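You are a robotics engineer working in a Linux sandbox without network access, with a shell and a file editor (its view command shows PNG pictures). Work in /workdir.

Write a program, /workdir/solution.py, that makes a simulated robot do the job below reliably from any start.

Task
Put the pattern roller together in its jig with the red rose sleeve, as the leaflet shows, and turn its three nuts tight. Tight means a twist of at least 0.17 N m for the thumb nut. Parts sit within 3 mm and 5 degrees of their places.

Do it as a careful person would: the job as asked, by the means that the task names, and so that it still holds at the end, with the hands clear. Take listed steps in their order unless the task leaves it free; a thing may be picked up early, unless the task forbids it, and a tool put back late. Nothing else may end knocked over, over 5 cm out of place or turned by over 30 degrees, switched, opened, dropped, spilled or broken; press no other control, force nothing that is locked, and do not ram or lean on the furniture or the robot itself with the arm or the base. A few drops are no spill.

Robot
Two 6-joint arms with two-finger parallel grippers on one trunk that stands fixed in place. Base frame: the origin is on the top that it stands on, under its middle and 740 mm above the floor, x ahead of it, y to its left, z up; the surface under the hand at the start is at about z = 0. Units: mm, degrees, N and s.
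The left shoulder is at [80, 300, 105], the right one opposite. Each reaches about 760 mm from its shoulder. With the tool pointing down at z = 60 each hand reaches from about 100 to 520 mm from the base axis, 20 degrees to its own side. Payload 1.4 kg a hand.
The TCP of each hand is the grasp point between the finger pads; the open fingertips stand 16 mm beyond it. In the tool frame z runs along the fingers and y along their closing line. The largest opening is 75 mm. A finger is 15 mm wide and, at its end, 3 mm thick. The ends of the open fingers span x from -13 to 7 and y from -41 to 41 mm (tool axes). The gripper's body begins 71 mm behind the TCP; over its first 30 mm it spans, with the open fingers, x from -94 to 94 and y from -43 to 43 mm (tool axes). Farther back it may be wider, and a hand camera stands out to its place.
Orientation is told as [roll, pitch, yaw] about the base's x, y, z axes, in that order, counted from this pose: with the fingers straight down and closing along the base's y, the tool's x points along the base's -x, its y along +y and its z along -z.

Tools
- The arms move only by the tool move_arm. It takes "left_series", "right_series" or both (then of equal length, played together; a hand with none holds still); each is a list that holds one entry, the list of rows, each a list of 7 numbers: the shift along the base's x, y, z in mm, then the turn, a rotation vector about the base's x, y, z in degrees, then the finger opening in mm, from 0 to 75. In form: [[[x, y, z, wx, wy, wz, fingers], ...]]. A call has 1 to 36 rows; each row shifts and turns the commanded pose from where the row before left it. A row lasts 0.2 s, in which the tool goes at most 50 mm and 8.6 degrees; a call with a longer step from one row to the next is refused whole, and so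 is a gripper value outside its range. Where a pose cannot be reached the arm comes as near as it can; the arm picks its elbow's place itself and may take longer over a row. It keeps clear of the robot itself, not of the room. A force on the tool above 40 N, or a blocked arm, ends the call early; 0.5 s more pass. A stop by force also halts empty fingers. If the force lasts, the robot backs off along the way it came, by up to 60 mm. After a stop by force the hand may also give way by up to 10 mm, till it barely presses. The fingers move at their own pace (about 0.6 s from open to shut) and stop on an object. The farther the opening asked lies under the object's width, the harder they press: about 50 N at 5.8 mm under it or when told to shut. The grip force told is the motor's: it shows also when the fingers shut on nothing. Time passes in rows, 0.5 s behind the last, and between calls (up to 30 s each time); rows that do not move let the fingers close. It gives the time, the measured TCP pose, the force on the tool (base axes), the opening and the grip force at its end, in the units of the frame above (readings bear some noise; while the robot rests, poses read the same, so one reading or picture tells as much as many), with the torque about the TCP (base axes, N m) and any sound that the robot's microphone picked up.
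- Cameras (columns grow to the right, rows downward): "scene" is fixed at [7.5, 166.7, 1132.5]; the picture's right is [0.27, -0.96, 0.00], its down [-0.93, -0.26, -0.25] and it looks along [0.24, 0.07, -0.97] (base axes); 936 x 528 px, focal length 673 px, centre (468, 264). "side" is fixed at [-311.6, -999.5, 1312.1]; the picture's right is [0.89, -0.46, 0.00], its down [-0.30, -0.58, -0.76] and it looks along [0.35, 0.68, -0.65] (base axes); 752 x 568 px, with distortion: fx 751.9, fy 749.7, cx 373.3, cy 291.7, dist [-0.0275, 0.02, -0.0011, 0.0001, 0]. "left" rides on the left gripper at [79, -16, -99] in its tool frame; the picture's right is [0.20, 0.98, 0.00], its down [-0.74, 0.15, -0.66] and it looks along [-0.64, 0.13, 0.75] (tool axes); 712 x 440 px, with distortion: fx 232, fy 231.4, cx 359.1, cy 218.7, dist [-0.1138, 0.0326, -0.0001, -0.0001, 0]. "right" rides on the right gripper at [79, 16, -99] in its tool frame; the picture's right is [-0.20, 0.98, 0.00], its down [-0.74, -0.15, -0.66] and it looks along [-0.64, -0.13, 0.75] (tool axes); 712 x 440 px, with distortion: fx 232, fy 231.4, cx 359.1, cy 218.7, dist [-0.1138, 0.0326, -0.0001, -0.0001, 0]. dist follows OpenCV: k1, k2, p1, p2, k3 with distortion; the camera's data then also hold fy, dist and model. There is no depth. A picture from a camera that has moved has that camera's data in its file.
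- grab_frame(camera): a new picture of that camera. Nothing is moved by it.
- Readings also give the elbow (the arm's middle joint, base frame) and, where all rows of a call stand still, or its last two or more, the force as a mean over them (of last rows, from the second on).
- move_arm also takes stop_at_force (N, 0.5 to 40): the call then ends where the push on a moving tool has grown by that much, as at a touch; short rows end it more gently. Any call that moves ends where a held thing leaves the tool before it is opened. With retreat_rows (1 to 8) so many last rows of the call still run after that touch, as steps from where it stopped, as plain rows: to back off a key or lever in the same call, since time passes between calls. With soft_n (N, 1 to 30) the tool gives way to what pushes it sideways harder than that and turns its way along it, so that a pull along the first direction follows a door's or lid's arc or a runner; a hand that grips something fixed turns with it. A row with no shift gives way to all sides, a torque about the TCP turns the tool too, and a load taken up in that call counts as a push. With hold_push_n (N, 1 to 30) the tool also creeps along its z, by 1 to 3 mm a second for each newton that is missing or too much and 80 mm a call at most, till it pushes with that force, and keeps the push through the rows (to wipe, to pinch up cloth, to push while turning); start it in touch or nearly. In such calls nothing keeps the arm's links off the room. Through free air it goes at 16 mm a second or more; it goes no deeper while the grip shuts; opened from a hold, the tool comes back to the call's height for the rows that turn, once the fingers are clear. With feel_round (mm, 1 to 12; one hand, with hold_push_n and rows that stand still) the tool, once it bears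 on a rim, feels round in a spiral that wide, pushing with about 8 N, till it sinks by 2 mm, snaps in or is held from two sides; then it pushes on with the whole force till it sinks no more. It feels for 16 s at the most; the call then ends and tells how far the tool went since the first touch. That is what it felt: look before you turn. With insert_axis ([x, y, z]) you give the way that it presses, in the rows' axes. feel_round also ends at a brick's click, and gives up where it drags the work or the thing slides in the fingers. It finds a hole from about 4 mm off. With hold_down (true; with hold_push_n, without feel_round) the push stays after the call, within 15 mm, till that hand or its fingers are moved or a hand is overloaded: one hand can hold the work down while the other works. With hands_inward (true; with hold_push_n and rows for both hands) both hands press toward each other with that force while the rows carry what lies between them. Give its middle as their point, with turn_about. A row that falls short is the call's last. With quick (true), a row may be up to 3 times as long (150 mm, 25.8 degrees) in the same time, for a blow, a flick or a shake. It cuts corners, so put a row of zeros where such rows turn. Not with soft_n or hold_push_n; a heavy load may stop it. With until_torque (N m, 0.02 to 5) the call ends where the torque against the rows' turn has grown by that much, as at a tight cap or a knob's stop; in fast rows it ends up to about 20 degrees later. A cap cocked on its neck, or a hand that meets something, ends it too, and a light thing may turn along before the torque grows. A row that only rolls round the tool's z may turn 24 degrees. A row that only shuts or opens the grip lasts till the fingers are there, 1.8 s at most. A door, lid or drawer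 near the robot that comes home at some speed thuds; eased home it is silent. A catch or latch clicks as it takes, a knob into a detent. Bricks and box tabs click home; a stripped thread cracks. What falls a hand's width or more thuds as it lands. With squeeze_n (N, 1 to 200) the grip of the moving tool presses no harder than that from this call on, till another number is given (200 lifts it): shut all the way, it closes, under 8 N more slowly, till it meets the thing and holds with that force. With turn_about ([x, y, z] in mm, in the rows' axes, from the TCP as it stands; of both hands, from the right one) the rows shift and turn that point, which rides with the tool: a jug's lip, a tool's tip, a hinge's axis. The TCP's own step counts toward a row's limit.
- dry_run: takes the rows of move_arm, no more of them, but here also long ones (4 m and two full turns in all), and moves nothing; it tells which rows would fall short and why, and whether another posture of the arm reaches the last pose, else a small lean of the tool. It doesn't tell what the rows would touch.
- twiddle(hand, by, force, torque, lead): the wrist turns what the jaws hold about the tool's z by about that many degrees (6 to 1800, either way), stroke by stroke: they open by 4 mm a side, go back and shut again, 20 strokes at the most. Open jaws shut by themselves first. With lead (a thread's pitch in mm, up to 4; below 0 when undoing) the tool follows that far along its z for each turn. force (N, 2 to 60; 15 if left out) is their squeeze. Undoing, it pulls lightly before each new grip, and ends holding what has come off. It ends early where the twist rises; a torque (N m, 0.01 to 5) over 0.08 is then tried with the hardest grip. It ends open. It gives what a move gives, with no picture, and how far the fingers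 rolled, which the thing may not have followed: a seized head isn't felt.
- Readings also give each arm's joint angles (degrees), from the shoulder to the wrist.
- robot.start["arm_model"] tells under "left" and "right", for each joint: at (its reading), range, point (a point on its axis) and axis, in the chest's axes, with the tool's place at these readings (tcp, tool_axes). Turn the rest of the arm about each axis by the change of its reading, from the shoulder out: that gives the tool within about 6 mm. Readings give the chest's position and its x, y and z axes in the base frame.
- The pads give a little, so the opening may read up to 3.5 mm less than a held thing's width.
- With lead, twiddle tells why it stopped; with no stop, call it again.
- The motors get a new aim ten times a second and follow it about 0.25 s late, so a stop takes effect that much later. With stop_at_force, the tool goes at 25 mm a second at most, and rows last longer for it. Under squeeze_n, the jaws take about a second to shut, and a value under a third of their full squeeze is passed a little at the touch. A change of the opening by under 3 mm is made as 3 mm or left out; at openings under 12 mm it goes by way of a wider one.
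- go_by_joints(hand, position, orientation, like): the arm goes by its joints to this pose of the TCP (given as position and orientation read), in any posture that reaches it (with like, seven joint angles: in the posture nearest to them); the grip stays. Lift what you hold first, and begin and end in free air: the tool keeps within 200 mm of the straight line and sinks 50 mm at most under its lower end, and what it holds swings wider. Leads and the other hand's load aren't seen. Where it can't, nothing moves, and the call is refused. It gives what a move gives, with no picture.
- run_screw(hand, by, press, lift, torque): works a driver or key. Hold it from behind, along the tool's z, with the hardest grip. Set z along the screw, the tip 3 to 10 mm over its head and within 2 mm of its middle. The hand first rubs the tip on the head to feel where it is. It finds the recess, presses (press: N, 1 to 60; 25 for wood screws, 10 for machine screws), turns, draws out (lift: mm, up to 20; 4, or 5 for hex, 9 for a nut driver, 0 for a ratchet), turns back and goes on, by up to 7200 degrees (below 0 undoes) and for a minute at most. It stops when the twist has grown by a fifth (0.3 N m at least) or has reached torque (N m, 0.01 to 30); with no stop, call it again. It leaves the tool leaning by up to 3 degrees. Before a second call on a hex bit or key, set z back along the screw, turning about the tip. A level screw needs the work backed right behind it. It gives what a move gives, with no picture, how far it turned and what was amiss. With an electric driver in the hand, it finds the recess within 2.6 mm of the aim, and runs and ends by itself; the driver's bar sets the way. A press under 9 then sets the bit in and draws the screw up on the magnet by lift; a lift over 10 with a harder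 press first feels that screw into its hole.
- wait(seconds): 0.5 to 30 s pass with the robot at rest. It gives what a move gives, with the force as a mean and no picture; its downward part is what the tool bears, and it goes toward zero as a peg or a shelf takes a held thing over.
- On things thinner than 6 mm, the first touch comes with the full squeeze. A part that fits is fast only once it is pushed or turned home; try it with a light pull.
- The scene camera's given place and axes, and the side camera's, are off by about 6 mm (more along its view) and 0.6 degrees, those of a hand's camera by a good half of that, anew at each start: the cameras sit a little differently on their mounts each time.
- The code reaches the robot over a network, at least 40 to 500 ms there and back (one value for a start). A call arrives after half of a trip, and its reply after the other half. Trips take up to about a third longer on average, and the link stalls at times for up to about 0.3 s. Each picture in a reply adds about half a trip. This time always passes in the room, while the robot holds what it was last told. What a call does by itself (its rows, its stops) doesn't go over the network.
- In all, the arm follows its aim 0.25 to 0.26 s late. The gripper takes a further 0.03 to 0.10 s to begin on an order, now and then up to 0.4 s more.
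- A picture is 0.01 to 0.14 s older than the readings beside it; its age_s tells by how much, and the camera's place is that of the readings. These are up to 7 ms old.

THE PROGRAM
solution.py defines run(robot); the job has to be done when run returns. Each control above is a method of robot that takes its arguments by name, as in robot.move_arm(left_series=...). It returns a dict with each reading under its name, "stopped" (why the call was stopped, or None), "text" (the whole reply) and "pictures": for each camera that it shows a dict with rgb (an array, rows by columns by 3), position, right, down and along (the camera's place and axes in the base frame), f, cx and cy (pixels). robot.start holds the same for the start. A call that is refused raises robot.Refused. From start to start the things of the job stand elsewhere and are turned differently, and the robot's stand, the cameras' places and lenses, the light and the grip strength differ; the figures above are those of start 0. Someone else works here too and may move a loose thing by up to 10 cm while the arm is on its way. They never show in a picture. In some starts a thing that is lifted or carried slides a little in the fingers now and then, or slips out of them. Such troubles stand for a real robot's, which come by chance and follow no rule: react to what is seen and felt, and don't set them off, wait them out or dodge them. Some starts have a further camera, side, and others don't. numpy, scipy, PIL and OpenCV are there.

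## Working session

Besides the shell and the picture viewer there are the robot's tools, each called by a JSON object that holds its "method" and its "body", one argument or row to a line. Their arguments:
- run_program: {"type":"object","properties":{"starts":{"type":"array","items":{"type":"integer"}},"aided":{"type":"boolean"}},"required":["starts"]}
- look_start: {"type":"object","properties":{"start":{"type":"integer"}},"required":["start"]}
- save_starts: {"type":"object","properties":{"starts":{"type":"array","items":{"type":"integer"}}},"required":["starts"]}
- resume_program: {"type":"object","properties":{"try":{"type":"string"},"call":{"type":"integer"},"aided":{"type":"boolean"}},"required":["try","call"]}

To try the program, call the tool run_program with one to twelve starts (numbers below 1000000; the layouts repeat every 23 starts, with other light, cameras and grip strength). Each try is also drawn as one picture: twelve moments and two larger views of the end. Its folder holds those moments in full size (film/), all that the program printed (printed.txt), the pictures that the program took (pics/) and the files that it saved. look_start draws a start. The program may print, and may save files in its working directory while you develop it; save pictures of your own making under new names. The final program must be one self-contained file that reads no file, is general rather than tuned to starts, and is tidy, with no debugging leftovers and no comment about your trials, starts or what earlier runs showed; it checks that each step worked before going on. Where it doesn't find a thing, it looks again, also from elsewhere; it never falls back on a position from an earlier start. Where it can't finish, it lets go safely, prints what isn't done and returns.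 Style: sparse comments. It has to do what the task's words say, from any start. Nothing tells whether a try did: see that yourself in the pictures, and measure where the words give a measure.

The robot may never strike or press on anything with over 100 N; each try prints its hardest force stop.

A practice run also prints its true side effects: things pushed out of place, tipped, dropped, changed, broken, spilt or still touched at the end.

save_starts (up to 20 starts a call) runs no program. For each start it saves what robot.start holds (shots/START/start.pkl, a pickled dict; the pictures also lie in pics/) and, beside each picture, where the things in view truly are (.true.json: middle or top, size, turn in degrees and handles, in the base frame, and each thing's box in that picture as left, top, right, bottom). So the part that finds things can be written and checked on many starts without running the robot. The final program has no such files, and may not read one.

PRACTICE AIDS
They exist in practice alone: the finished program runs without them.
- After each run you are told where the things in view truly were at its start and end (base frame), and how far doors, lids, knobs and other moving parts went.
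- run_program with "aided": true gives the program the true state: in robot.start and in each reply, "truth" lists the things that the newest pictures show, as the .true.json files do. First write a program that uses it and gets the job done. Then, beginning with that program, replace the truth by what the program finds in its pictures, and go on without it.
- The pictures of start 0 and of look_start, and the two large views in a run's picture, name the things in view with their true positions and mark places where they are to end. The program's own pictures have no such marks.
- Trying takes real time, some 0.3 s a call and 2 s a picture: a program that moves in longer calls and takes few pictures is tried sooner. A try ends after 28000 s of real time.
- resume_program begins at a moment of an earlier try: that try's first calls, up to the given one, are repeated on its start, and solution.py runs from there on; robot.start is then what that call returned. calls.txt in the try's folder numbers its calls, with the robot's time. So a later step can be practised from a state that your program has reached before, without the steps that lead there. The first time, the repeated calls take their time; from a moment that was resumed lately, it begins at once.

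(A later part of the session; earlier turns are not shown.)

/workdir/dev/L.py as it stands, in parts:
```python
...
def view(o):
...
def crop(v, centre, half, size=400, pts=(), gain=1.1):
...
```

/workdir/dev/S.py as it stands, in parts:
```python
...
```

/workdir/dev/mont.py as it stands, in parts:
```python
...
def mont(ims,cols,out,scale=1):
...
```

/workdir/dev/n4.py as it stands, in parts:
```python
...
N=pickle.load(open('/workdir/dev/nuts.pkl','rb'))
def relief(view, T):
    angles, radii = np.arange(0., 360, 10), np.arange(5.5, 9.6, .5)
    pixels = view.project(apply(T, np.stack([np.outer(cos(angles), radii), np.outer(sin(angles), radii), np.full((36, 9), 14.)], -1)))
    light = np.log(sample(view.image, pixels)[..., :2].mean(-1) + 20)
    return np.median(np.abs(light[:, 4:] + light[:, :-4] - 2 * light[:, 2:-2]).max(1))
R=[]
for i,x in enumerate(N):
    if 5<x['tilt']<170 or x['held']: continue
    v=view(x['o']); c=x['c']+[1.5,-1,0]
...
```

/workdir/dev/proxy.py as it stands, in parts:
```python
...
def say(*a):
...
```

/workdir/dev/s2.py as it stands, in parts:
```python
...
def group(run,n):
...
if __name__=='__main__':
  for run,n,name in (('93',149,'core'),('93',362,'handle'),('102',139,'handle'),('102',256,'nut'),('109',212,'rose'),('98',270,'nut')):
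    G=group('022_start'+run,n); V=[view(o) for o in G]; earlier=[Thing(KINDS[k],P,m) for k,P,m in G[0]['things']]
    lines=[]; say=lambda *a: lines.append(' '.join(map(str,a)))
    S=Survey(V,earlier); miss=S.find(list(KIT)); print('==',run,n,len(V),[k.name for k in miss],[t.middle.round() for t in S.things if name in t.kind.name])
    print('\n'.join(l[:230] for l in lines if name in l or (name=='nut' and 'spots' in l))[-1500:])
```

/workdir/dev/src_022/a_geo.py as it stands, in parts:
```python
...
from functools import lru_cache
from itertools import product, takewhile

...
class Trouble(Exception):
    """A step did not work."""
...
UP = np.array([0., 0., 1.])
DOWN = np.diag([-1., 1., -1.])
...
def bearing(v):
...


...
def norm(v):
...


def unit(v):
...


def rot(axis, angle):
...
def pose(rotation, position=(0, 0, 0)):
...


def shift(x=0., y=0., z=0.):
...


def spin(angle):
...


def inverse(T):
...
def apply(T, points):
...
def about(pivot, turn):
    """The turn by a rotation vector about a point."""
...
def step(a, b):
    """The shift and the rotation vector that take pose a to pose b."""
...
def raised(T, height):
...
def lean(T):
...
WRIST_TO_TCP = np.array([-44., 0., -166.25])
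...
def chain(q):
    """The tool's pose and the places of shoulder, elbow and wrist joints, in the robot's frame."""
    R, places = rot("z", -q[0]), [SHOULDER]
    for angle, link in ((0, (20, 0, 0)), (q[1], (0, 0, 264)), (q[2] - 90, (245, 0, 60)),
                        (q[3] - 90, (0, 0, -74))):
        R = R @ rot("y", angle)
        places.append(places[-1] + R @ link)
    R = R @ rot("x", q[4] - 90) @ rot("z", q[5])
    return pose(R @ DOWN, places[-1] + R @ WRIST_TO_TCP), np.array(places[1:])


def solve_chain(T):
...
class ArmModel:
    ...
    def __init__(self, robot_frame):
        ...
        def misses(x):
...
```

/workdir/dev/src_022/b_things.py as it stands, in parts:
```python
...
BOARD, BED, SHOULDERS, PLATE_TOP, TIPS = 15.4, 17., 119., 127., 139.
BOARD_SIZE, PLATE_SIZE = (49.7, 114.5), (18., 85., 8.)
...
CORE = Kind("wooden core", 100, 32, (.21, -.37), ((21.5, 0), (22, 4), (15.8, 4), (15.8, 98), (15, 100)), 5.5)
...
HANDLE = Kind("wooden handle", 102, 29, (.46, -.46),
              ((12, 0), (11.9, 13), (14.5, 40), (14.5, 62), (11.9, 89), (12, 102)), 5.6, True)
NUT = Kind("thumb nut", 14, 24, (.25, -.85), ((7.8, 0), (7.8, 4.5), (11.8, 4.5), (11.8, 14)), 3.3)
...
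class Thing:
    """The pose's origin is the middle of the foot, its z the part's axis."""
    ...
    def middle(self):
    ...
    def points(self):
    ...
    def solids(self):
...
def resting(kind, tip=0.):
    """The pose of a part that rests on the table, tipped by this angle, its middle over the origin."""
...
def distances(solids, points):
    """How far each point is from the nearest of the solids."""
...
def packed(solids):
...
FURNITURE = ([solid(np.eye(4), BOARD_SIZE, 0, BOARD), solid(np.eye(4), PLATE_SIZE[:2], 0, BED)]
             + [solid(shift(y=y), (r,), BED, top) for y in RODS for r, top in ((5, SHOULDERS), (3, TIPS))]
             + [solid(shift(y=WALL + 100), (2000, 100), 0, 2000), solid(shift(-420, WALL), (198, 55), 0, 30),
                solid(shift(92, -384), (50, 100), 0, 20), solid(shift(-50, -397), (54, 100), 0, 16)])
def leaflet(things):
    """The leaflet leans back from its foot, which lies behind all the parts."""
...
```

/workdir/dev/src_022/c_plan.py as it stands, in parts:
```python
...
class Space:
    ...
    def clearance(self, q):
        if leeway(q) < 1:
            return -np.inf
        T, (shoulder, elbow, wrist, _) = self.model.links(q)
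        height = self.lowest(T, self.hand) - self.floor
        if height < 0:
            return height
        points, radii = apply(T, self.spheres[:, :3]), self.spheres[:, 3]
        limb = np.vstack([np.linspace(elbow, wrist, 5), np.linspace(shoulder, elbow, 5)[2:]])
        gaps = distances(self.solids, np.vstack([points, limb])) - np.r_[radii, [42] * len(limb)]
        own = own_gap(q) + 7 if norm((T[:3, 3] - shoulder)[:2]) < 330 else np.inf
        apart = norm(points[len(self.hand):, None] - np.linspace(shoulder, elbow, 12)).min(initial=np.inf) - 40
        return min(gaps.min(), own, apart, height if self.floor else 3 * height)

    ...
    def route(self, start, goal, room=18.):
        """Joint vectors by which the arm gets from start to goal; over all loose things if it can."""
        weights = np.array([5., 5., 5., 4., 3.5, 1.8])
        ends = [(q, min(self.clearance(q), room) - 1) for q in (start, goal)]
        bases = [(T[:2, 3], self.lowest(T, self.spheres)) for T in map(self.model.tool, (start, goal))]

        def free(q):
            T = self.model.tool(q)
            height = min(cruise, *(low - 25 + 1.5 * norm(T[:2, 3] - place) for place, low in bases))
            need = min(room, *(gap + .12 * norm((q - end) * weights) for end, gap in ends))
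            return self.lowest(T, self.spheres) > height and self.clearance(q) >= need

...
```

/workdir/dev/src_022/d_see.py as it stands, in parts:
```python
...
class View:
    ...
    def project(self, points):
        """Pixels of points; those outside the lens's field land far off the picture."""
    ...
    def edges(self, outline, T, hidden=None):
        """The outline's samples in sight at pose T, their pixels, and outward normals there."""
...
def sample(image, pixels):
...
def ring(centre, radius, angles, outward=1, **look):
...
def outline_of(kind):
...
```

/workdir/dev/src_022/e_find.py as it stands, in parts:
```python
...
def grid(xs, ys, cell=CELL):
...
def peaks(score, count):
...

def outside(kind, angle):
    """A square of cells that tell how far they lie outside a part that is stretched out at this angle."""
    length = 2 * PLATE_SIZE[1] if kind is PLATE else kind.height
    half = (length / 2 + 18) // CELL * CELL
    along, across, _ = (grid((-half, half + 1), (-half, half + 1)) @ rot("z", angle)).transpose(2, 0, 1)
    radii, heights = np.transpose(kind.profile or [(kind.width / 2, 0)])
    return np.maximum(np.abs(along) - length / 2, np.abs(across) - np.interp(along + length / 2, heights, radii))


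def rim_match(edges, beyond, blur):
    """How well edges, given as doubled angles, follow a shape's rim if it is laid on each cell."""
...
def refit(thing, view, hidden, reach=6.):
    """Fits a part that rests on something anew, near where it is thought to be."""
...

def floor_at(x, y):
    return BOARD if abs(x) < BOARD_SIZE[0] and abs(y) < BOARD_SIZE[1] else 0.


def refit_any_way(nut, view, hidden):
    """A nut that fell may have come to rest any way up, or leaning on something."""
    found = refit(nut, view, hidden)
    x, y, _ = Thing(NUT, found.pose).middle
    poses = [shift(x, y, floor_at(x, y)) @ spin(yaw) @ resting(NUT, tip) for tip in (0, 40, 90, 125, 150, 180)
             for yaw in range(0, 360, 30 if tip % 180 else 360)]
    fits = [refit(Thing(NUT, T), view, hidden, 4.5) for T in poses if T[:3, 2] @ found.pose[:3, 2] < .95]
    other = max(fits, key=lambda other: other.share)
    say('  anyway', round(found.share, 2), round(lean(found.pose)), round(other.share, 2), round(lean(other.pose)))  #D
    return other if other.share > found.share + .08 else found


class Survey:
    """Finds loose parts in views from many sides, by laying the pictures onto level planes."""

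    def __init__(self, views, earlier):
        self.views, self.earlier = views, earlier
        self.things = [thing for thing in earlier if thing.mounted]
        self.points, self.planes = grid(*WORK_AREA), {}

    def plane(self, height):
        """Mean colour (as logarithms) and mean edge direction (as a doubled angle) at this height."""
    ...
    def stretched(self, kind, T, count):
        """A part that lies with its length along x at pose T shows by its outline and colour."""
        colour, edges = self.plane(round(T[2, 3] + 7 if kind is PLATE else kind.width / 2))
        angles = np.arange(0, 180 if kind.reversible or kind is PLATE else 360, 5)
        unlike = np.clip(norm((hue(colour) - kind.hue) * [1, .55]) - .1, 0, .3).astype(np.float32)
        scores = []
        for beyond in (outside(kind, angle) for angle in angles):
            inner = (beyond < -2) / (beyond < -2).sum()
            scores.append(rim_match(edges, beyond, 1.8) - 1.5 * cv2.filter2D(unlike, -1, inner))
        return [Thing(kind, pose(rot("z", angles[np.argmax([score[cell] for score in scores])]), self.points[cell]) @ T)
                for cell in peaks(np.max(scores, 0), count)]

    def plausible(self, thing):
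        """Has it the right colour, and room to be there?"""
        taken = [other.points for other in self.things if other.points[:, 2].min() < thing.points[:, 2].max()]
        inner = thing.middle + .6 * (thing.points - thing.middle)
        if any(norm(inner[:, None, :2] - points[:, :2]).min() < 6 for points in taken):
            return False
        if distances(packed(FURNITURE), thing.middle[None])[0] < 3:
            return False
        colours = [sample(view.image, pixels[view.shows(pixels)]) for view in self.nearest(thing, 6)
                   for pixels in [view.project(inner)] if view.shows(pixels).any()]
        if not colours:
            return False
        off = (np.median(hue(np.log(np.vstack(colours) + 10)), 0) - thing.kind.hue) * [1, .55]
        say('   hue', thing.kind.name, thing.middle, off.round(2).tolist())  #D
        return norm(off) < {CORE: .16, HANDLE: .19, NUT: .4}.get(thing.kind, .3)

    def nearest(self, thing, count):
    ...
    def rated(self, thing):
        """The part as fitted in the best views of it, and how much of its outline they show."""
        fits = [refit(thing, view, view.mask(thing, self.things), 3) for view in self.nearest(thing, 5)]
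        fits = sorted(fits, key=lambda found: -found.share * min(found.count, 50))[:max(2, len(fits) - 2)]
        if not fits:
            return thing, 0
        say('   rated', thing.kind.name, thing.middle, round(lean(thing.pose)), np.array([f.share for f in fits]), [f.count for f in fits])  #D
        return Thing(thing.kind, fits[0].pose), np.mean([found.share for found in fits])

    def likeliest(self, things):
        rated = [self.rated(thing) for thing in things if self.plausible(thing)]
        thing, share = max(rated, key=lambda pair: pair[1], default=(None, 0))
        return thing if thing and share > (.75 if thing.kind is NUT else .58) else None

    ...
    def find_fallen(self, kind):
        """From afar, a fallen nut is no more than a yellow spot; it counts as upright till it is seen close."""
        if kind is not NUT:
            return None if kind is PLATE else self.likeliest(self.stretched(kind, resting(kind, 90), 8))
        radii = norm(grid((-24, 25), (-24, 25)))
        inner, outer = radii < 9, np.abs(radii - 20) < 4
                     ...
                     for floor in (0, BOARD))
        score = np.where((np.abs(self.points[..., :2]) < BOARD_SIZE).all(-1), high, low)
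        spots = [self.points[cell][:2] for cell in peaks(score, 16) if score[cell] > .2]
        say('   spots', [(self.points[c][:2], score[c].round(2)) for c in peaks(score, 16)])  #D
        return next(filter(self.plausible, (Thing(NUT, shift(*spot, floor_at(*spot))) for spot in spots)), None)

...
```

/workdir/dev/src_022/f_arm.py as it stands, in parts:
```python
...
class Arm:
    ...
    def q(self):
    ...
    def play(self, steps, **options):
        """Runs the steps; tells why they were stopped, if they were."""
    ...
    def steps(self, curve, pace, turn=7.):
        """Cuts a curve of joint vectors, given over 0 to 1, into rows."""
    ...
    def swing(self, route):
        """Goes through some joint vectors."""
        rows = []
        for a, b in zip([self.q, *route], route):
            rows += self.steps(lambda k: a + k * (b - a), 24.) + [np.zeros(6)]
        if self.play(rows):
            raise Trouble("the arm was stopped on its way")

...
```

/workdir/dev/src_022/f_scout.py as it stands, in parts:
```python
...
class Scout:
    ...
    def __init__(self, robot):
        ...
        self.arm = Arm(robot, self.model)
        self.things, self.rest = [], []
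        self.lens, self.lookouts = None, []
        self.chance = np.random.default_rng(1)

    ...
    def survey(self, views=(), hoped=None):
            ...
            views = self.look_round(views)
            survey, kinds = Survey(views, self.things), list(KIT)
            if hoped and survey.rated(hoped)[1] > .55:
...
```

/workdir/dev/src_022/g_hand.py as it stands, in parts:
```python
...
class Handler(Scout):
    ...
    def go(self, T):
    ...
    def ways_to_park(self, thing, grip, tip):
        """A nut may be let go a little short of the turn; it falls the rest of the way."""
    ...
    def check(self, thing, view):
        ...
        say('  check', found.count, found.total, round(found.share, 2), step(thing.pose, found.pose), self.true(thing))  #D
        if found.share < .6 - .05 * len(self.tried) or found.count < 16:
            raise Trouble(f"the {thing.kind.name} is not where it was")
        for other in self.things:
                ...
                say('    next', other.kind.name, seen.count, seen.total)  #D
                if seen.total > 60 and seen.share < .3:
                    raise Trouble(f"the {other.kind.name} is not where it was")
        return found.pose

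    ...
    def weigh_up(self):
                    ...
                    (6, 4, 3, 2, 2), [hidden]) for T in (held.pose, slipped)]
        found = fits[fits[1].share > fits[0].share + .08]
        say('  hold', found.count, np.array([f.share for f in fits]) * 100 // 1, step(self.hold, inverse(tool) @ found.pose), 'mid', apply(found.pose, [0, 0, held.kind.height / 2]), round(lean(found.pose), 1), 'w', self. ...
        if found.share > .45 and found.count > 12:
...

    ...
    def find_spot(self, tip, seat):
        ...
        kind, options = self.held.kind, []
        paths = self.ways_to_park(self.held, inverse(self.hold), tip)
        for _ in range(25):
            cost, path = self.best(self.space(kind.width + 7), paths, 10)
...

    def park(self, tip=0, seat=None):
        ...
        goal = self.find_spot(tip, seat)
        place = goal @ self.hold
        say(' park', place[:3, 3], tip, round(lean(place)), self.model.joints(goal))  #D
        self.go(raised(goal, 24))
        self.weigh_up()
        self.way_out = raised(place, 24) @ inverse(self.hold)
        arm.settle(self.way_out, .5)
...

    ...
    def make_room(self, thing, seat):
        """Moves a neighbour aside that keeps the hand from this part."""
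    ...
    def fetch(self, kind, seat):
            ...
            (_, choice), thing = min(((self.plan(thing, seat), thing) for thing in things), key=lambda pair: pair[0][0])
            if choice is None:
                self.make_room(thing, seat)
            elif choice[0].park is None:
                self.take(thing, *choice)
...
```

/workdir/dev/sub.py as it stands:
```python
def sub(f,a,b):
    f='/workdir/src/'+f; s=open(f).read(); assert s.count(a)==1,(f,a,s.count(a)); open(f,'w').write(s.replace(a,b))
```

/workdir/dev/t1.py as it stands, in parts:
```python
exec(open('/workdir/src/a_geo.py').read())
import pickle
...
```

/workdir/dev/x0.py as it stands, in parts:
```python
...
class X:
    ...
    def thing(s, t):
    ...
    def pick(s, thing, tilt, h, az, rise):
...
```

```bash
cd /workdir/dev; cat > e1.py <<'E'
from sub import sub
# wrist housing
sub('a_geo.py','''    """The tool's pose and the places of shoulder, elbow and wrist joints, in the robot's frame."""''','''    """The tool's pose and the places of shoulder, elbow, wrist joints and wrist motor, in the robot's frame."""''')
sub('a_geo.py','''    R = R @ rot("x", q[4] - 90) @ rot("z", q[5])
    return pose(R @ DOWN, places[-1] + R @ WRIST_TO_TCP), np.array(places[1:])''','''    motor = places[-1] + 60 * R[:, 0]
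    R = R @ rot("x", q[4] - 90) @ rot("z", q[5])
    return pose(R @ DOWN, places[-1] + R @ WRIST_TO_TCP), np.array([*places[1:], motor])''')
sub('c_plan.py','''(shoulder, elbow, wrist, _) =''','''(shoulder, elbow, wrist, hub, motor) =''')
sub('c_plan.py','''        limb = np.vstack([np.linspace(elbow, wrist, 5), np.linspace(shoulder, elbow, 5)[2:]])
        gaps = distances(self.solids, np.vstack([points, limb])) - np.r_[radii, [42] * len(limb)]''','''        limb = np.vstack([np.linspace(elbow, wrist, 5), np.linspace(shoulder, elbow, 5)[2:], (hub + motor) / 2, motor])
        gaps = distances(self.solids, np.vstack([points, limb])) - np.r_[radii, [42] * 8, 37, 37]''')
sub('c_plan.py','''min(self.clearance(q), room) - 1)''','''np.clip(self.clearance(q), -12, room) - 1)''')
sub('a_geo.py','from itertools import product, takewhile','from itertools import accumulate, product, takewhile')
sub('f_arm.py','''        """Goes through some joint vectors."""''','''        """Goes through some joint vectors. If it is stopped, it backs off the way it came."""''')
sub('f_arm.py','''        if self.play(rows):
            raise Trouble("the arm was stopped on its way")''','''        passed = list(accumulate(rows, stepped, initial=self.reading))
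        if self.play(rows):
            here = np.argmin([norm(step(self.reading, T)) for T in passed])
            a, b = self.q, solve_chain(passed[max(here - 2, 0)])
            self.play(self.steps(lambda k: a + k * (b - a), 12.))
            raise Trouble("the arm was stopped on its way")''')
# nut's side
sub('e_find.py','''def refit_any_way(nut, view, hidden):''','''def relief(view, T):
    """How uneven the top of a nut at this pose looks; it is flat unless the collar is up."""
    rings = [ring(NUT.height * UP, radius, np.arange(0., 360, 10))[:, :3] for radius in np.arange(5.5, 9.6, .5)]
    light = np.log(sample(view.image, view.project(apply(T, rings)))[..., :2].mean(-1) + 20)
    return np.median(np.abs(light[4:] + light[:-4] - 2 * light[2:-2]).max(0))


def refit_any_way(nut, view, hidden):''')
sub('e_find.py','''    fits = [refit(Thing(NUT, T), view, hidden, 4.5) for T in poses if T[:3, 2] @ found.pose[:3, 2] < .95]
    other = max(fits, key=lambda other: other.share)
    say('  anyway', round(found.share, 2), round(lean(found.pose)), round(other.share, 2), round(lean(other.pose)))  #D
    return other if other.share > found.share + .08 else found
''','''    fits = [found] + [refit(Thing(NUT, T), view, hidden, 4.5) for T in poses if T[:3, 2] @ found.pose[:3, 2] < .95]
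    best = max(fits, key=lambda other: other.share + .08 * (other is found))
    upright, inverted = (pick(fits, key=lambda other: lean(other.pose)) for pick in (min, max))
    say('  anyway', round(found.share, 2), round(lean(found.pose)), round(best.share, 2), round(lean(best.pose)), 'up', round(upright.share, 2), 'down', round(inverted.share, 2), 'relief', round(relief(view, upright.pose), 2))  #D
    if best is upright or best is inverted:
        return upright if upright.share - inverted.share > relief(view, upright.pose) + .03 else inverted
    return best
''')
# fallen parts
sub('e_find.py','''    def __init__(self, views, earlier):
        self.views, self.earlier = views, earlier
''','''    def __init__(self, views, earlier, misses):
        self.views, self.earlier, self.misses = views, earlier, misses
''')
sub('e_find.py','''        return [Thing(kind, pose(rot("z", angles[np.argmax([score[cell] for score in scores])]), self.points[cell]) @ T)
                for cell in peaks(np.max(scores, 0), count)]
''','''        solids = packed(FURNITURE + [s for thing in self.things for s in thing.solids()])
        free = np.array([distances(solids, row + 10 * UP) > 8 for row in self.points])
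        return [Thing(kind, pose(rot("z", angles[np.argmax([score[cell] for score in scores])]), self.points[cell]) @ T)
                for cell in peaks(np.max(scores, 0) - 9 * ~free, count)]
''')
sub('e_find.py','''        return norm(off) < {CORE: .16, HANDLE: .19, NUT: .4}.get(thing.kind, .3)''','''        wooden = {CORE: .16, HANDLE: .19} if lean(thing.pose) < 45 else {}
        return norm(off) < {**wooden, NUT: .5}.get(thing.kind, .32)''')
sub('e_find.py','''        return thing if thing and share > (.75 if thing.kind is NUT else .58) else None''','''        return thing if thing and share > (.75 if thing.kind is NUT else .58 - lean(thing.pose) / 1500) else None''')
sub('e_find.py','''        say('   spots',''','''        spots.sort(key=lambda spot: sum(norm(spot - miss[:2]) < 15 for miss in self.misses))
        say('   spots',''')
sub('f_scout.py','''        self.things, self.rest = [], []
''','''        self.things, self.rest, self.misses = [], [], []
''')
sub('f_scout.py','Survey(views, self.things)','Survey(views, self.things, self.misses)')
sub('g_hand.py','''        if found.share < .6 - .05 * len(self.tried) or found.count < 16:
''','''        doubts = sum(norm(miss - thing.middle) < 15 for miss in self.misses)
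        if found.share < .55 - .05 * doubts or found.count < 16:
            self.misses.append(thing.middle)
''')
sub('g_hand.py','''            if other is not thing and not other.mounted and other.middle[2] > 40 and len(self.tried) < 2 \\
                    and norm(other.middle - thing.middle) < 180:
''','''            if other is not thing and not other.mounted and other.middle[2] > 40 \\
                    and norm(other.middle - thing.middle) < 180 \\
                    and all(norm(miss - other.middle) > 15 for miss in self.misses):
''')
sub('g_hand.py','''                if seen.total > 60 and seen.share < .3:
''','''                if seen.total > 60 and seen.share < .3:
                    self.misses.append(other.middle)
''')
# parking
sub('g_hand.py','''        paths = self.ways_to_park(self.held, inverse(self.hold), tip)
''','''        paths = [[raised(T, 3) for T in path] for path in self.ways_to_park(self.held, inverse(self.hold), tip)]
''')
sub('g_hand.py','''        place = goal @ self.hold
''','''        place = goal @ self.hold
        self.tried.append(goal)
''')
sub('g_hand.py','''        self.go(raised(goal, 24))
''','''        self.go(raised(goal, 21))
''')
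sub('g_hand.py','raised(place, 24) @','raised(place, 21) @')
sub('g_hand.py','''            if choice is None:
                self.make_room(thing, seat)
''','''            if choice is None and thing.parked:
                thing.parked = False
            elif choice is None:
                self.make_room(thing, seat)
''')
sub('g_hand.py','''        found = fits[fits[1].share > fits[0].share + .08]
''','''        found = fits[fits[1].share > max(fits[0].share + .1, .55)]
''')
E
python3 e1.py; sed -i 's/Survey(V,earlier)/Survey(V,earlier,[])/' s2.py s1.py; time python3 s2.py 2>&1 | cut -c1-220; grep -h "  hold" ../runs/022_*/out.txt ../runs/021_*/out.txt | awk '{gsub(/[][]/," "); if ($4>$3+8) print}' | cut -c1-200
```

```text
== 93 149 8 ['wooden core'] []
   hue wooden core [-112.    8.   50.] [0.22, -0.06]
   hue wooden core [ 180. -176.   50.] [-0.16, 0.11]
   hue wooden core [-92. 228.  50.] [0.05, 0.02]
   rated wooden core [-92. 228.  50.] 0 [0.3  0.15] [50, 17]
   hue wooden core [128.   266.    18.95] [-0.06, 0.02]
   rated wooden core [128.   266.    18.95] 94 [0.5 0.5] [77, 75]
   hue wooden core [-308.    324.     18.95] [0.03, 0.04]
   rated wooden core [-308.    324.     18.95] 94 [0.35 0.45] [34, 23]
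   hue wooden core [-66.     8.    18.95] [0.01, 0.06]
   rated wooden core [-66.     8.    18.95] 94 [0.33 0.29] [52, 35]
   hue wooden core [-284.    324.     18.95] [0.04, 0.02]
   rated wooden core [-284.    324.     18.95] 94 [0.37 0.28] [37, 34]
   hue wooden core [-272.    324.     18.95] [0.04, 0.02]
   rated wooden core [-272.    324.     18.95] 94 [0.35 0.31] [39, 41]
   hue wooden core [ 170.   -162.     18.95] [0.03, 0.05]
   rated wooden core [ 170.   -162.     18.95] 94 [0.41 0.27] [55, 45]
   hue wooden core [-66.   -18.    18.95] [0.01, 0.06]
   rated wooden core [-66.   -18.    18.95] 94 [0.36 0.27] [36, 40]
== 93 362 12 [] [array([-112.,    7.,   14.])]
   hue wooden handle [ 162. -174.   51.] [-0.4, 0.13]
   hue wooden handle [-112.     6.    14.5] [-0.21, 0.16]
   rated wooden handle [-112.     6.    14.5] 90 [0.82 0.74 0.63] [81, 62, 64]
   hue wooden handle [-330.   326.    14.5] [-0.19, 0.06]
   rated wooden handle [-330.   326.    14.5] 90 [0.6  0.42] [40, 46]
   hue wooden handle [-306.   326.    14.5] [-0.19, 0.05]
   rated wooden handle [-306.   326.    14.5] 90 [0.5  0.41] [70, 36]
   hue wooden handle [172.  -84.   14.5] [-0.21, 0.09]
   rated wooden handle [172.  -84.   14.5] 90 [0.33 0.29 0.24] [39, 34, 31]
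   hue wooden handle [64.  62.  14.5] [-0.21, 0.08]
   rated wooden handle [64.  62.  14.5] 90 [0.32 0.32 0.34] [45, 45, 29]
   hue wooden handle [ 170.  -154.    14.5] [-0.22, 0.1]
   rated wooden handle [ 170.  -154.    14.5] 90 [0.53 0.41 0.32] [55, 58, 45]
   hue wooden handle [172.   40.   14.5] [-0.21, 0.08]
   rated wooden handle [172.   40.   14.5] 90 [0.58 0.56 0.56] [42, 34, 29]
== 102 139 8 ['wooden handle'] []
   hue wooden handle [-184. -226.   51.] [-0.25, 0.11]
   hue wooden handle [ 170. -126.   51.] [-0.44, 0.2]
   hue wooden handle [-112. -268.   51.] [-0.24, 0.11]
   hue wooden handle [-112. -308.   51.] [-0.23, 0.11]
   hue wooden handle [170. -58.  51.] [-0.44, 0.19]
   hue wooden handle [170. -16.  51.] [-0.43, 0.2]
   hue wooden handle [ -94. -186.   51.] [-0.24, 0.12]
   hue wooden handle [ -50. -306.   51.] [-0.23, 0.09]
   hue wooden handle [160.  172.   14.5] [-0.22, 0.09]
   rated wooden handle [160.  172.   14.5] 90 [0.32 0.33] [45, 34]
   hue wooden handle [62.  58.  14.5] [-0.23, 0.1]
   rated wooden handle [62.  58.  14.5] 90 [0.36 0.26 0.23] [51, 28, 29]
   hue wooden handle [62.   6.  14.5] [-0.22, 0.09]
   rated wooden handle [62.   6.  14.5] 90 [0.45 0.26 0.27] [64, 32, 28]
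   hue wooden handle [62.  22.  14.5] [-0.22, 0.09]
   rated wooden handle [62.  22.  14.5] 90 [0.38 0.32 0.28] [53, 46, 29]
   hue wooden handle [162.  -66.   14.5] [-0.23, 0.11]
   rated wooden handle [162.  -66.   14.5] 90 [0.32 0.22] [22, 31]
   hue wooden handle [160.   98.   14.5] [-0.23, 0.1]
   rated wooden handle [160.   98.   14.5] 90 [0.27 0.23] [39, 33]
   hue wooden handle [160.   64.   14.5] [-0.23, 0.1]
   rated wooden handle [160.   64.   14.5] 90 [0.24 0.21 0.2 ] [34, 30, 28]
== 102 256 12 ['wooden handle', 'thumb nut'] [array([-196., -247.,    7.]), array([-68., -65.,   7.])]
   hue thumb nut [-198. -248.    7.] [-0.21, 0.25]
   rated thumb nut [-198. -248.    7.] 0 [0.94 0.94] [81, 81]
   hue thumb nut [-68. -64.   7.] [-0.03, 0.21]
   rated thumb nut [-68. -64.   7.] 0 [0.92 0.9  0.82] [79, 77, 63]
   hue thumb nut [-196.72 -247.58    6.96] [-0.22, 0.26]
   rated thumb nut [-196.72 -247.58    6.96] 0 [0.94 0.94] [81, 81]
   hue thumb nut [-70. -70.   7.] [-0.02, 0.24]
   rated thumb nut [-70. -70.   7.] 0 [0.92 0.91 0.82] [79, 78, 63]
   hue thumb nut [-68. -64.   7.] [-0.03, 0.21]
   rated thumb nut [-68. -64.   7.] 0 [0.92 0.9  0.82] [79, 77, 63]
   hue thumb nut [-70. -70.   7.] [-0.02, 0.24]
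   rated thumb nut [-70. -70.   7.] 0 [0.92 0.91 0.82] [79, 78, 63]
   spots [(array([ -38., -308.]), np.float32(0.37)), (array([ -92., -360.]), np.float32(0.3)), (array([ -90., -316.]), np.float32(0.3)), (array([  -6., -356.]), np.float32(0.24)), (array([ 118., -298.]), np.float32(0.24)
== 109 212 12 [] [array([-296.,  270.,   25.])]
   hue rose sleeve [ 70.  268.   47.5] [-1.04, 0.2]
   hue rose sleeve [-72.  246.   47.5] [-0.58, -0.36]
   hue rose sleeve [-199.29  259.28   25.4 ] [-0.6, -0.03]
   hue rose sleeve [-298.   276.    25.4] [-0.18, 0.03]
   rated rose sleeve [-298.   276.    25.4] 90 [0.62 0.52] [108, 89]
   hue rose sleeve [-330.   234.    25.4] [-0.36, -0.01]
   hue rose sleeve [-330.   246.    25.4] [-0.26, 0.02]
   rated rose sleeve [-330.   246.    25.4] 90 [0.71 0.39] [87, 58]
   hue rose sleeve [192.   58.   25.4] [-0.71, 0.0]
   hue rose sleeve [192.  -50.   25.4] [-0.71, 0.01]
   hue rose sleeve [192.    2.   25.4] [-0.71, 0.01]
   hue rose sleeve [192.  -16.   25.4] [-0.71, 0.02]
   hue rose sleeve [192.  116.   25.4] [-0.71, 0.01]
== 98 270 12 ['thumb nut', 'thumb nut'] [array([ 105., -234.,    7.])]
   hue thumb nut [ -22. -204.    7.] [-0.2, 0.37]
   rated thumb nut [ -22. -204.    7.] 0 [0.93 0.69 0.52] [80, 59, 45]
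   hue thumb nut [ 106. -234.    7.] [0.01, -0.07]
   rated thumb nut [ 106. -234.    7.] 0 [1. 1. 1.] [86, 85, 86]
   hue thumb nut [ 105.94 -233.45    7.1 ] [0.01, -0.07]
   rated thumb nut [ 105.94 -233.45    7.1 ] 0 [1. 1. 1.] [86, 85, 86]
   hue thumb nut [ -22. -204.    7.] [-0.2, 0.37]
   rated thumb nut [ -22. -204.    7.] 0 [0.93 0.69 0.52] [80, 59, 45]
   hue thumb nut [ -22. -204.    7.] [-0.2, 0.37]
   rated thumb nut [ -22. -204.    7.] 0 [0.93 0.69 0.52] [80, 59, 45]
   spots [(array([  42., -300.]), np.float32(0.4)), (array([  -8., -356.]), np.float32(0.34)), (array([  -8., -302.]), np.float32(0.31)), (array([ 124., -352.]), np.float32(0.3)), (array([ -38., -356.]), np.float32(0.3))
   spots [(array([  42., -300.]), np.float32(0.4)), (array([  -8., -356.]), np.float32(0.34)), (array([  -8., -302.]), np.float32(0.31)), (array([ 124., -352.]), np.float32(0.3)), (array([ -38., -356.]), np.float32(0.3))
  hold 52  60. 81.   -1.4  0.3  2.   0.1  4.9 -0.1  mid   161.2 -211.     6.4  175.1 w 22.2 T  154. -211.    7.  179 180
  hold 24  48. 60.    0.7  0.7  0.1 -0.1  8.  -0.   mid   -75.1 -137.3    6.8  8.0 w 22.3 T  -76. -137.    7.  -73 180
  hold 96  46. 71.    5.4 -1.1 18.3  0.8 -0.4 -0.3  mid  -133.8 -174.    89.8  0.9 w 29.1 
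  hold 60  70. 83.   -1.4  0.6 11.4 -0.   0.4 -0.1  mid  -42.8 244.5  71.7  90.2 w 49.0 T -45. 240.  85.  23 89
  hold 49  67. 76.   -0.  -1.2 -9.4  0.2 -3.1 -0.2  mid  -145.9  264.5   76.7  3.0 w 49.0 T -146.  260.   75.  91 1
  hold 34  50. 68.    2.5  0.8 -0.1 -0.  16.8 -0.   mid  -177.2  300.2    6.5  16.8 w 22.3 T -180.  301.    7.  101 180
  hold 39  44. 79.    5.3 -0.5 -4.1  0.1 16.  -0.   mid     4.9 -198.2   10.3  16.1 w 22.3 T    8. -201.    7.  -99 180
  hold 60  25. 40.    2.5  1.6 21.7 -0.4  4.6 -0.2  mid   61.2 189.6   7.8  85.4 w 49.6 
  hold 64  31. 44.    -7.    1.1   1.4  -0.2 -20.4   0.3  mid   69.7 181.8  63.7  108.0 w 49.6 
  hold 70  31. 46.     3.9   0.8   6.8  -0.1 -21.3   0.1  mid  -195.1  277.6   23.9  111.1 w 48.6 
  hold 40   89. 100.   -4.6  0.2  4.1 -0.  -6.2 -0.   mid   -71.8 -208.2    3.2  6.1 w 22.5 T  -74. -208.    7.  98 0
  hold 34  48. 68.    6.9  0.1 -4.8  0.1 18.8 -0.   mid    86.4 -227.3   11.9  18.7 w 22.4 T   84. -232.    7.  -131 180
  hold 56  28. 65.    8.4 -0.7 11.8 -0.  12.5 -0.   mid  -77.4 180.2  80.2  75.9 w 47.5 T -77. 174.  73.  17 115
  hold 66  64. 78.    2.5  0.2 -3.5  0.   0.6  0.   mid  -120.   276.3   20.9  93.6 w 30.0 T -121.  279.   19.  72 94
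real	0m42.157s
user	0m40.074s
sys	0m1.026s
```

```bash
cd /workdir/dev; ls ../runs/022_start93/film; cat > s3.py <<'E'
exec(open('/workdir/dev/s2.py').read().split("if __name__")[0])
say=lambda *a:None
ims=[]
for run,n in (('93',149),('102',139),('102',256)):
    G=group('022_start'+run,n); V=[view(o) for o in G]
    S=Survey(V,[],[]); S.points=grid((-480,260),(-480,420)); c=S.plane(12)[0]; im=np.clip((np.exp(c)-10)*1.2,0,255).astype('uint8')[::-1,:,::-1]; ims.append(cv2.resize(im,None,fx=1.5,fy=1.5))
cv2.imwrite('/workdir/pics/t.png',np.hstack(ims))
E
python3 s3.py
```

```text
00_0s.png
01_47s.png
02_76s.png
03_113s.png
04_167s.png
05_214s.png
06_301s.png
07_376s.png
08_525s.png
09_721s.png
10_810s.png
11_928s.png
```

View /workdir/pics/t.png

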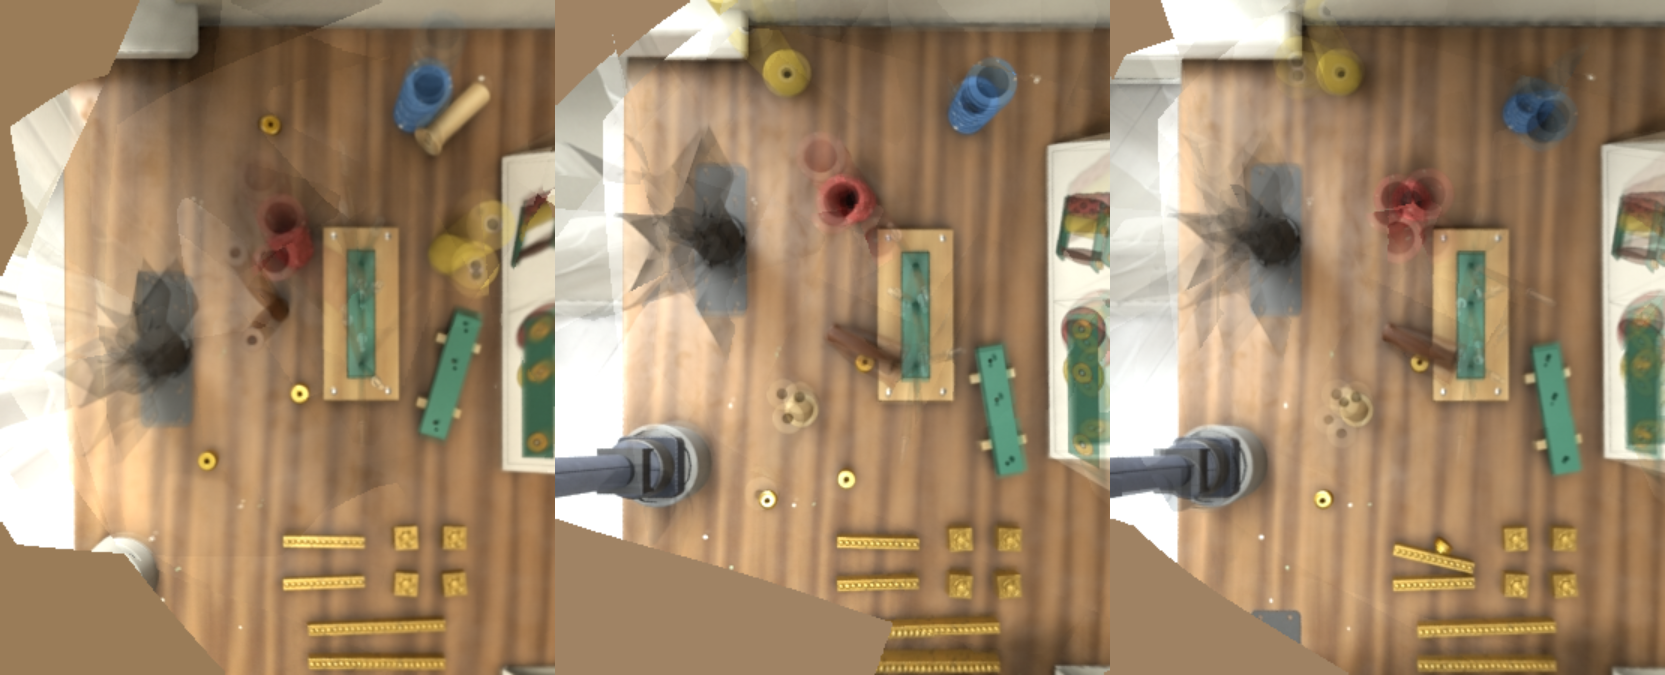

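```bash
cd /workdir/dev; cat s1.py; cat > e2.py <<'E'
from sub import sub
sub('e_find.py','''def outside(kind, angle):
    """A square of cells that tell how far they lie outside a part that is stretched out at this angle."""''','''def outside(kind, angle, side=0):
    """A square of cells that tell how far they lie outside a part, or one side of it, stretched out at this angle."""''')
sub('e_find.py','''    return np.maximum(np.abs(along) - length / 2, np.abs(across) - np.interp(along + length / 2, heights, radii))
''','''    beyond = np.maximum(np.abs(along) - length / 2, np.abs(across) - np.interp(along + length / 2, heights, radii))
    return np.where(side * across < 0, 99, beyond)
''')
sub('e_find.py','''        for beyond in (outside(kind, angle) for angle in angles):
            inner = (beyond < -2) / (beyond < -2).sum()
            scores.append(rim_match(edges, beyond, 1.8) - 1.5 * cv2.filter2D(unlike, -1, inner))
''','''        for angle in angles:
            inner = outside(kind, angle) < -2
            sides = [rim_match(edges, outside(kind, angle, side), 1.8) for side in (1, -1)]
            scores.append(np.minimum(*sides) - 1.5 * cv2.filter2D(unlike, -1, inner / inner.sum()))
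''')
sub('e_find.py','''def floor_at(x, y):
    return BOARD if abs(x) < BOARD_SIZE[0] and abs(y) < BOARD_SIZE[1] else 0.
''','''def floor_at(points):
    return BOARD * (np.abs(points[..., :2]) < BOARD_SIZE).all(-1)


def bedded(thing):
    """A lying part as it rests where it is, perhaps with one end on the jig's board."""
    across = unit(np.cross(UP, thing.pose[:3, 2]))
    tipped = [Thing(thing.kind, about(thing.middle, angle * across) @ thing.pose) for angle in range(-18, 19, 2)]
    return min((Thing(thing.kind, raised(part.pose, (floor_at(part.points) - part.points[:, 2]).max()))
                for part in tipped), key=lambda part: part.middle[2])
''')
sub('e_find.py','''    x, y, _ = Thing(NUT, found.pose).middle
    poses = [shift(x, y, floor_at(x, y)) @''','''    middle = Thing(NUT, found.pose).middle
    poses = [shift(*middle[:2], floor_at(middle)) @''')
sub('e_find.py','''self.likeliest(self.stretched(kind, resting(kind, 90), 8))''','''self.likeliest(map(bedded, self.stretched(kind, resting(kind, 90), 12)))''')
sub('e_find.py','''np.where((np.abs(self.points[..., :2]) < BOARD_SIZE).all(-1), high, low)''','''np.where(floor_at(self.points), high, low)''')
sub('e_find.py','floor_at(*spot)','floor_at(spot)')
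sub('e_find.py','''        solids = packed(FURNITURE + [s for thing in self.things for s in thing.solids()])
        free = np.array([distances(solids, row + 10 * UP) > 8 for row in self.points])
''','''        solids = packed([*FURNITURE, leaflet([]), *(s for thing in self.things for s in thing.solids())])
        free = np.array([distances(solids, row + 22 * UP) > 4 for row in self.points])
''')
sub('e_find.py','''        return Thing(thing.kind, fits[0].pose), np.mean([found.share for found in fits])
''','''        doubts = sum(norm(miss - thing.middle) < 15 for miss in self.misses) * (lean(thing.pose) > 45)
        return Thing(thing.kind, fits[0].pose), np.mean([found.share for found in fits]) - .05 * doubts
''')
sub('e_find.py','.58 - lean(thing.pose) / 1500','.58 - lean(thing.pose) / 900')
E
python3 e2.py; time python3 s2.py 2>&1 | grep -v "hue\|nut" | cut -c1-220
```

```text
exec(open('/workdir/dev/S.py').read())
ims=[]
for run,n,c in (('93',149,(122,260,18)),('93',362,(-112,7,15)),('98',78,(44,-300,12)),('109',212,(-312,271,26)),('101',286,(75,-60,18))):
    G=[g for g,_ in surveys('022_start'+run) if g[0]['n']<n][-1]; V=[view(o) for o in G if o['n']<=n][-16:]; c=np.array(c,float)
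    V=sorted(V,key=lambda v:-v.quality(c))[:4]; print(run,[round(float(v.quality(c)),2) for v in V])
    ims+=[crop(v,c,80,300) for v in V]
mont(ims,4,'/workdir/pics/t.png')
== 93 149 8 [] [array([121., 261.,  18.])]
.    34.35] [0.01, -0.02]
   rated wooden core [ 34.   -16.    34.35] 94 [0.39 0.41 0.34] [63, 45, 59]
   rated wooden core [34.   38.   34.35] 94 [0.43 0.29 0.28] [75, 47, 48]
   rated wooden core [ 34.   -40.    34.35] 94 [0.37 0.34 0.42] [48, 59, 35]
   rated wooden core [-34.    38.    34.35] 94 [0.45 0.37] [59, 60]
   rated wooden core [-34.   -34.    34.35] 94 [0.48 0.37] [63, 64]
   rated wooden core [34.   10.   34.35] 94 [0.48 0.33 0.29] [77, 57, 38]
   rated wooden core [-34.   -64.    34.35] 94 [0.37 0.3 ] [49, 51]
   rated wooden core [ 34.   -64.    34.35] 94 [0.43 0.48 0.31] [70, 36, 53]
   rated wooden core [-34.    18.    34.35] 94 [0.34 0.32] [55, 52]
   rated wooden core [-34.    64.    34.35] 94 [0.66 0.27] [108, 47]
   rated wooden core [128.   264.    18.95] 94 [0.97 0.91] [120, 115]
   rated wooden core [34.   64.   34.35] 94 [0.61 0.42 0.33] [100, 72, 54]
== 93 362 12 [] [array([-112.,    7.,   14.])]
 0.16]
   rated wooden handle [-110.     6.    14.5] 90 [0.83 0.79 0.75] [82, 112, 63]
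   rated wooden handle [-330.   326.    14.5] 90 [0.6  0.42] [40, 46]
   rated wooden handle [-34.    0.   29.9] 90 [0.47 0.37 0.38] [48, 49, 48]
   rated wooden handle [-34.  -62.   29.9] 90 [0.56 0.5  0.36] [57, 71, 37]
   rated wooden handle [-34.   38.   29.9] 90 [0.33 0.37 0.34] [45, 40, 43]
   rated wooden handle [-292.   326.    14.5] 90 [0.58 0.55] [82, 56]
   rated wooden handle [ 34.  -62.   29.9] 90 [0.62 0.58 0.54] [88, 59, 71]
   rated wooden handle [ 36.  -32.   29.9] 90 [0.46 0.36 0.33] [47, 51, 47]
   rated wooden handle [36.  -8.  29.9] 90 [0.56 0.52 0.4 ] [57, 44, 42]
   rated wooden handle [34.  22.  29.9] 90 [0.54 0.34 0.37] [47, 43, 34]
   rated wooden handle [162.  150.   14.5] 90 [0.33 0.27] [30, 25]
   rated wooden handle [164.  220.   14.5] 90 [0.27 0.32 0.26] [38, 29, 33]
== 102 139 8 [] [array([-35.,  64.,  30.])]
 [-0.25, 0.11]
   rated wooden handle [ 34.  -10.   29.9] 90 [0.61 0.48 0.37] [78, 44, 46]
   rated wooden handle [34.   4.  29.9] 90 [0.73 0.44 0.34] [88, 45, 48]
   rated wooden handle [34.  60.  29.9] 90 [0.73 0.7 ] [103, 98]
   rated wooden handle [34.  42.  29.9] 90 [0.35 0.32 0.32] [49, 46, 46]
   rated wooden handle [-36.   62.   29.9] 90 [0.73 0.72] [103, 101]
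   rated wooden handle [-34.   22.   29.9] 90 [0.55 0.45] [48, 64]
   rated wooden handle [-34.   40.   29.9] 90 [0.54 0.36] [50, 51]
   rated wooden handle [-36.    8.   29.9] 90 [0.61 0.5 ] [59, 70]
   rated wooden handle [ 34.  -64.   29.9] 90 [0.66 0.62] [67, 77]
   spots [(array([ -38., -308.]), np.float32(0.37)), (array([ -92., -360.]), np.float32(0.3)), (array([ -90., -316.]), np.float32(0.3)), (array([  -6., -356.]), np.float32(0.24)), (array([ 118., -298.]), np.float32(0.24)
== 109 212 12 [] [array([-298.,  269.,   25.])]
   rated rose sleeve [-310.   280.    25.4] 90 [0.53 0.45] [93, 77]
   rated rose sleeve [-298.   274.    25.4] 90 [0.68 0.61] [51, 107]
   spots [(array([  42., -300.]), np.float32(0.4)), (array([  -8., -356.]), np.float32(0.34)), (array([  -8., -302.]), np.float32(0.31)), (array([ 124., -352.]), np.float32(0.3)), (array([ -38., -356.]), np.float32(0.3))
   spots [(array([  42., -300.]), np.float32(0.4)), (array([  -8., -356.]), np.float32(0.34)), (array([  -8., -302.]), np.float32(0.31)), (array([ 124., -352.]), np.float32(0.3)), (array([ -38., -356.]), np.float32(0.3))
real	0m51.029s
user	0m49.184s
sys	0m1.026s
```

```bash
cd /workdir/dev; python3 - <<'E'
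from sub import sub
sub('e_find.py','row + 22 * UP) > 4','row + 10 * UP) > 3')
sub('e_find.py','.58 - lean(thing.pose) / 900','.56')
E
sed -i "s/,('102',256,'nut')//; s/,('98',270,'nut')//; s/\[-1500:\]//" s2.py; time python3 s2.py 2>&1 | grep -v "hue\|nut" | cut -c1-220
```

```text
== 93 149 8 [] [array([121., 261.,  18.])]
   rated wooden core [-92. 228.  50.] 0 [0.3  0.15] [50, 17]
   rated wooden core [128.   264.    18.95] 94 [0.97 0.91] [120, 115]
   rated wooden core [-56.   330.    18.95] 94 [0.38 0.38] [42, 36]
   rated wooden core [  28.   -328.     18.95] 94 [0.32 0.3 ] [56, 52]
   rated wooden core [-122.    334.     18.95] 94 [0.3  0.21] [40, 32]
   rated wooden core [-88.   334.    18.95] 94 [0.4  0.33] [38, 32]
   rated wooden core [-58.   298.    18.95] 94 [0.3  0.32] [52, 37]
   rated wooden core [-310.    326.     18.95] 94 [0.47 0.26] [24, 25]
   rated wooden core [-68.  -42.   21.7] 96 [0.68 0.28] [32, 49]
   rated wooden core [162.   148.    18.95] 94 [0.31 0.41] [30, 21]
   rated wooden core [-72.     6.    18.95] 94 [0.29 0.19] [45, 27]
   rated wooden core [162.   210.    18.95] 94 [0.59 0.35] [32, 55]
   rated wooden core [116.   330.    18.95] 94 [0.49 0.42] [58, 49]
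== 93 362 12 [] [array([-112.,    7.,   14.])]
   rated wooden handle [-110.     6.    14.5] 90 [0.83 0.79 0.75] [82, 112, 63]
   rated wooden handle [-330.   326.    14.5] 90 [0.6  0.42] [40, 46]
   rated wooden handle [-292.   326.    14.5] 90 [0.58 0.55] [82, 56]
   rated wooden handle [162.  150.   14.5] 90 [0.33 0.27] [30, 25]
   rated wooden handle [164.  220.   14.5] 90 [0.27 0.32 0.26] [38, 29, 33]
   rated wooden handle [ 14.  330.   14.5] 90 [0.39 0.38 0.3 ] [55, 53, 42]
   rated wooden handle [162.  192.   14.5] 90 [0.35 0.23] [27, 24]
   rated wooden handle [-86.  330.   14.5] 90 [0.59 0.3  0.3 ] [41, 43, 42]
   rated wooden handle [ 84.  -32.   14.5] 90 [0.38 0.29 0.22] [50, 41, 20]
   rated wooden handle [ 152.  -400.    14.5] 90 [0.21 0.18 0.11] [28, 25, 15]
   rated wooden handle [62.   76.   22.65] 90 [0.23 0.23 0.25] [32, 32, 19]
== 102 139 8 ['wooden handle'] []
   rated wooden handle [76.  22.  14.5] 90 [0.34 0.23 0.25] [48, 32, 24]
   rated wooden handle [ 152.  -400.    14.5] 90 [0.2  0.15] [24, 21]
   rated wooden handle [  88.  -262.    14.5] 90 [0.37 0.31] [53, 41]
   rated wooden handle [78.  74.  14.5] 90 [0.32 0.27 0.2 ] [33, 35, 29]
   rated wooden handle [  22.  -326.    14.5] 90 [0.34 0.37] [48, 23]
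   rated wooden handle [ 18.  324.   14.5] 90 [0.43 0.36 0.18] [44, 51, 26]
   rated wooden handle [  10.  -326.    14.5] 90 [0.37 0.34] [53, 48]
   rated wooden handle [ 154.  -356.    14.5] 90 [0.26 0.2 ] [36, 19]
   rated wooden handle [60.   76.   22.65] 90 [0.33 0.21 0.18] [46, 29, 26]
   rated wooden handle [62.   92.   22.65] 90 [0.35 0.36 0.25] [50, 32, 25]
   rated wooden handle [164.  260.   14.5] 90 [0.15 0.16] [21, 17]
== 109 212 12 [] [array([-298.,  269.,   25.])]
   rated rose sleeve [-310.   280.    25.4] 90 [0.53 0.45] [93, 77]
   rated rose sleeve [-298.   274.    25.4] 90 [0.68 0.61] [51, 107]
real	0m35.744s
user	0m34.832s
sys	0m0.742s
```

```bash
cd /workdir/dev; cat > s4.py <<'E'
exec(open('/workdir/dev/s2.py').read().split("if __name__")[0])
say=print
G=group('022_start102',139); V=[view(o) for o in G]
S=Survey(V,[],[]); c=np.array([-68,-43,20.])
t=bedded(Thing(HANDLE,shift(-68,-43)@spin(-26)@resting(HANDLE,90))); print(t.middle,lean(t.pose),S.plausible(t)); r=S.rated(t); print(r[0].middle,lean(r[0].pose),r[1])
W=S.nearest(t,4); mont([crop(v,c,70,400,v.edges(outline_of(HANDLE),r[0].pose)[1]) for v in W],4,'/workdir/pics/t.png')
for h in (14,24): print([ (x.middle.round(),round(bearing(x.pose[:,2]))) for x in S.stretched(HANDLE,resting(HANDLE,90),30) if norm(x.middle-c)<50]); break
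E
python3 s4.py
```

```text
   hue wooden handle [-68.   -43.    23.98] [-0.17, 0.15]
[-68.   -43.    23.98] 75.99999999999999 True
   rated wooden handle [-68.   -43.    23.98] 76 [0.87 0.83 0.76] [123, 110, 108]
[-69.18 -44.49  23.84] 75.65566117337457 0.8179427441844046
[(array([-68., -42.,  15.]), 155)]
```

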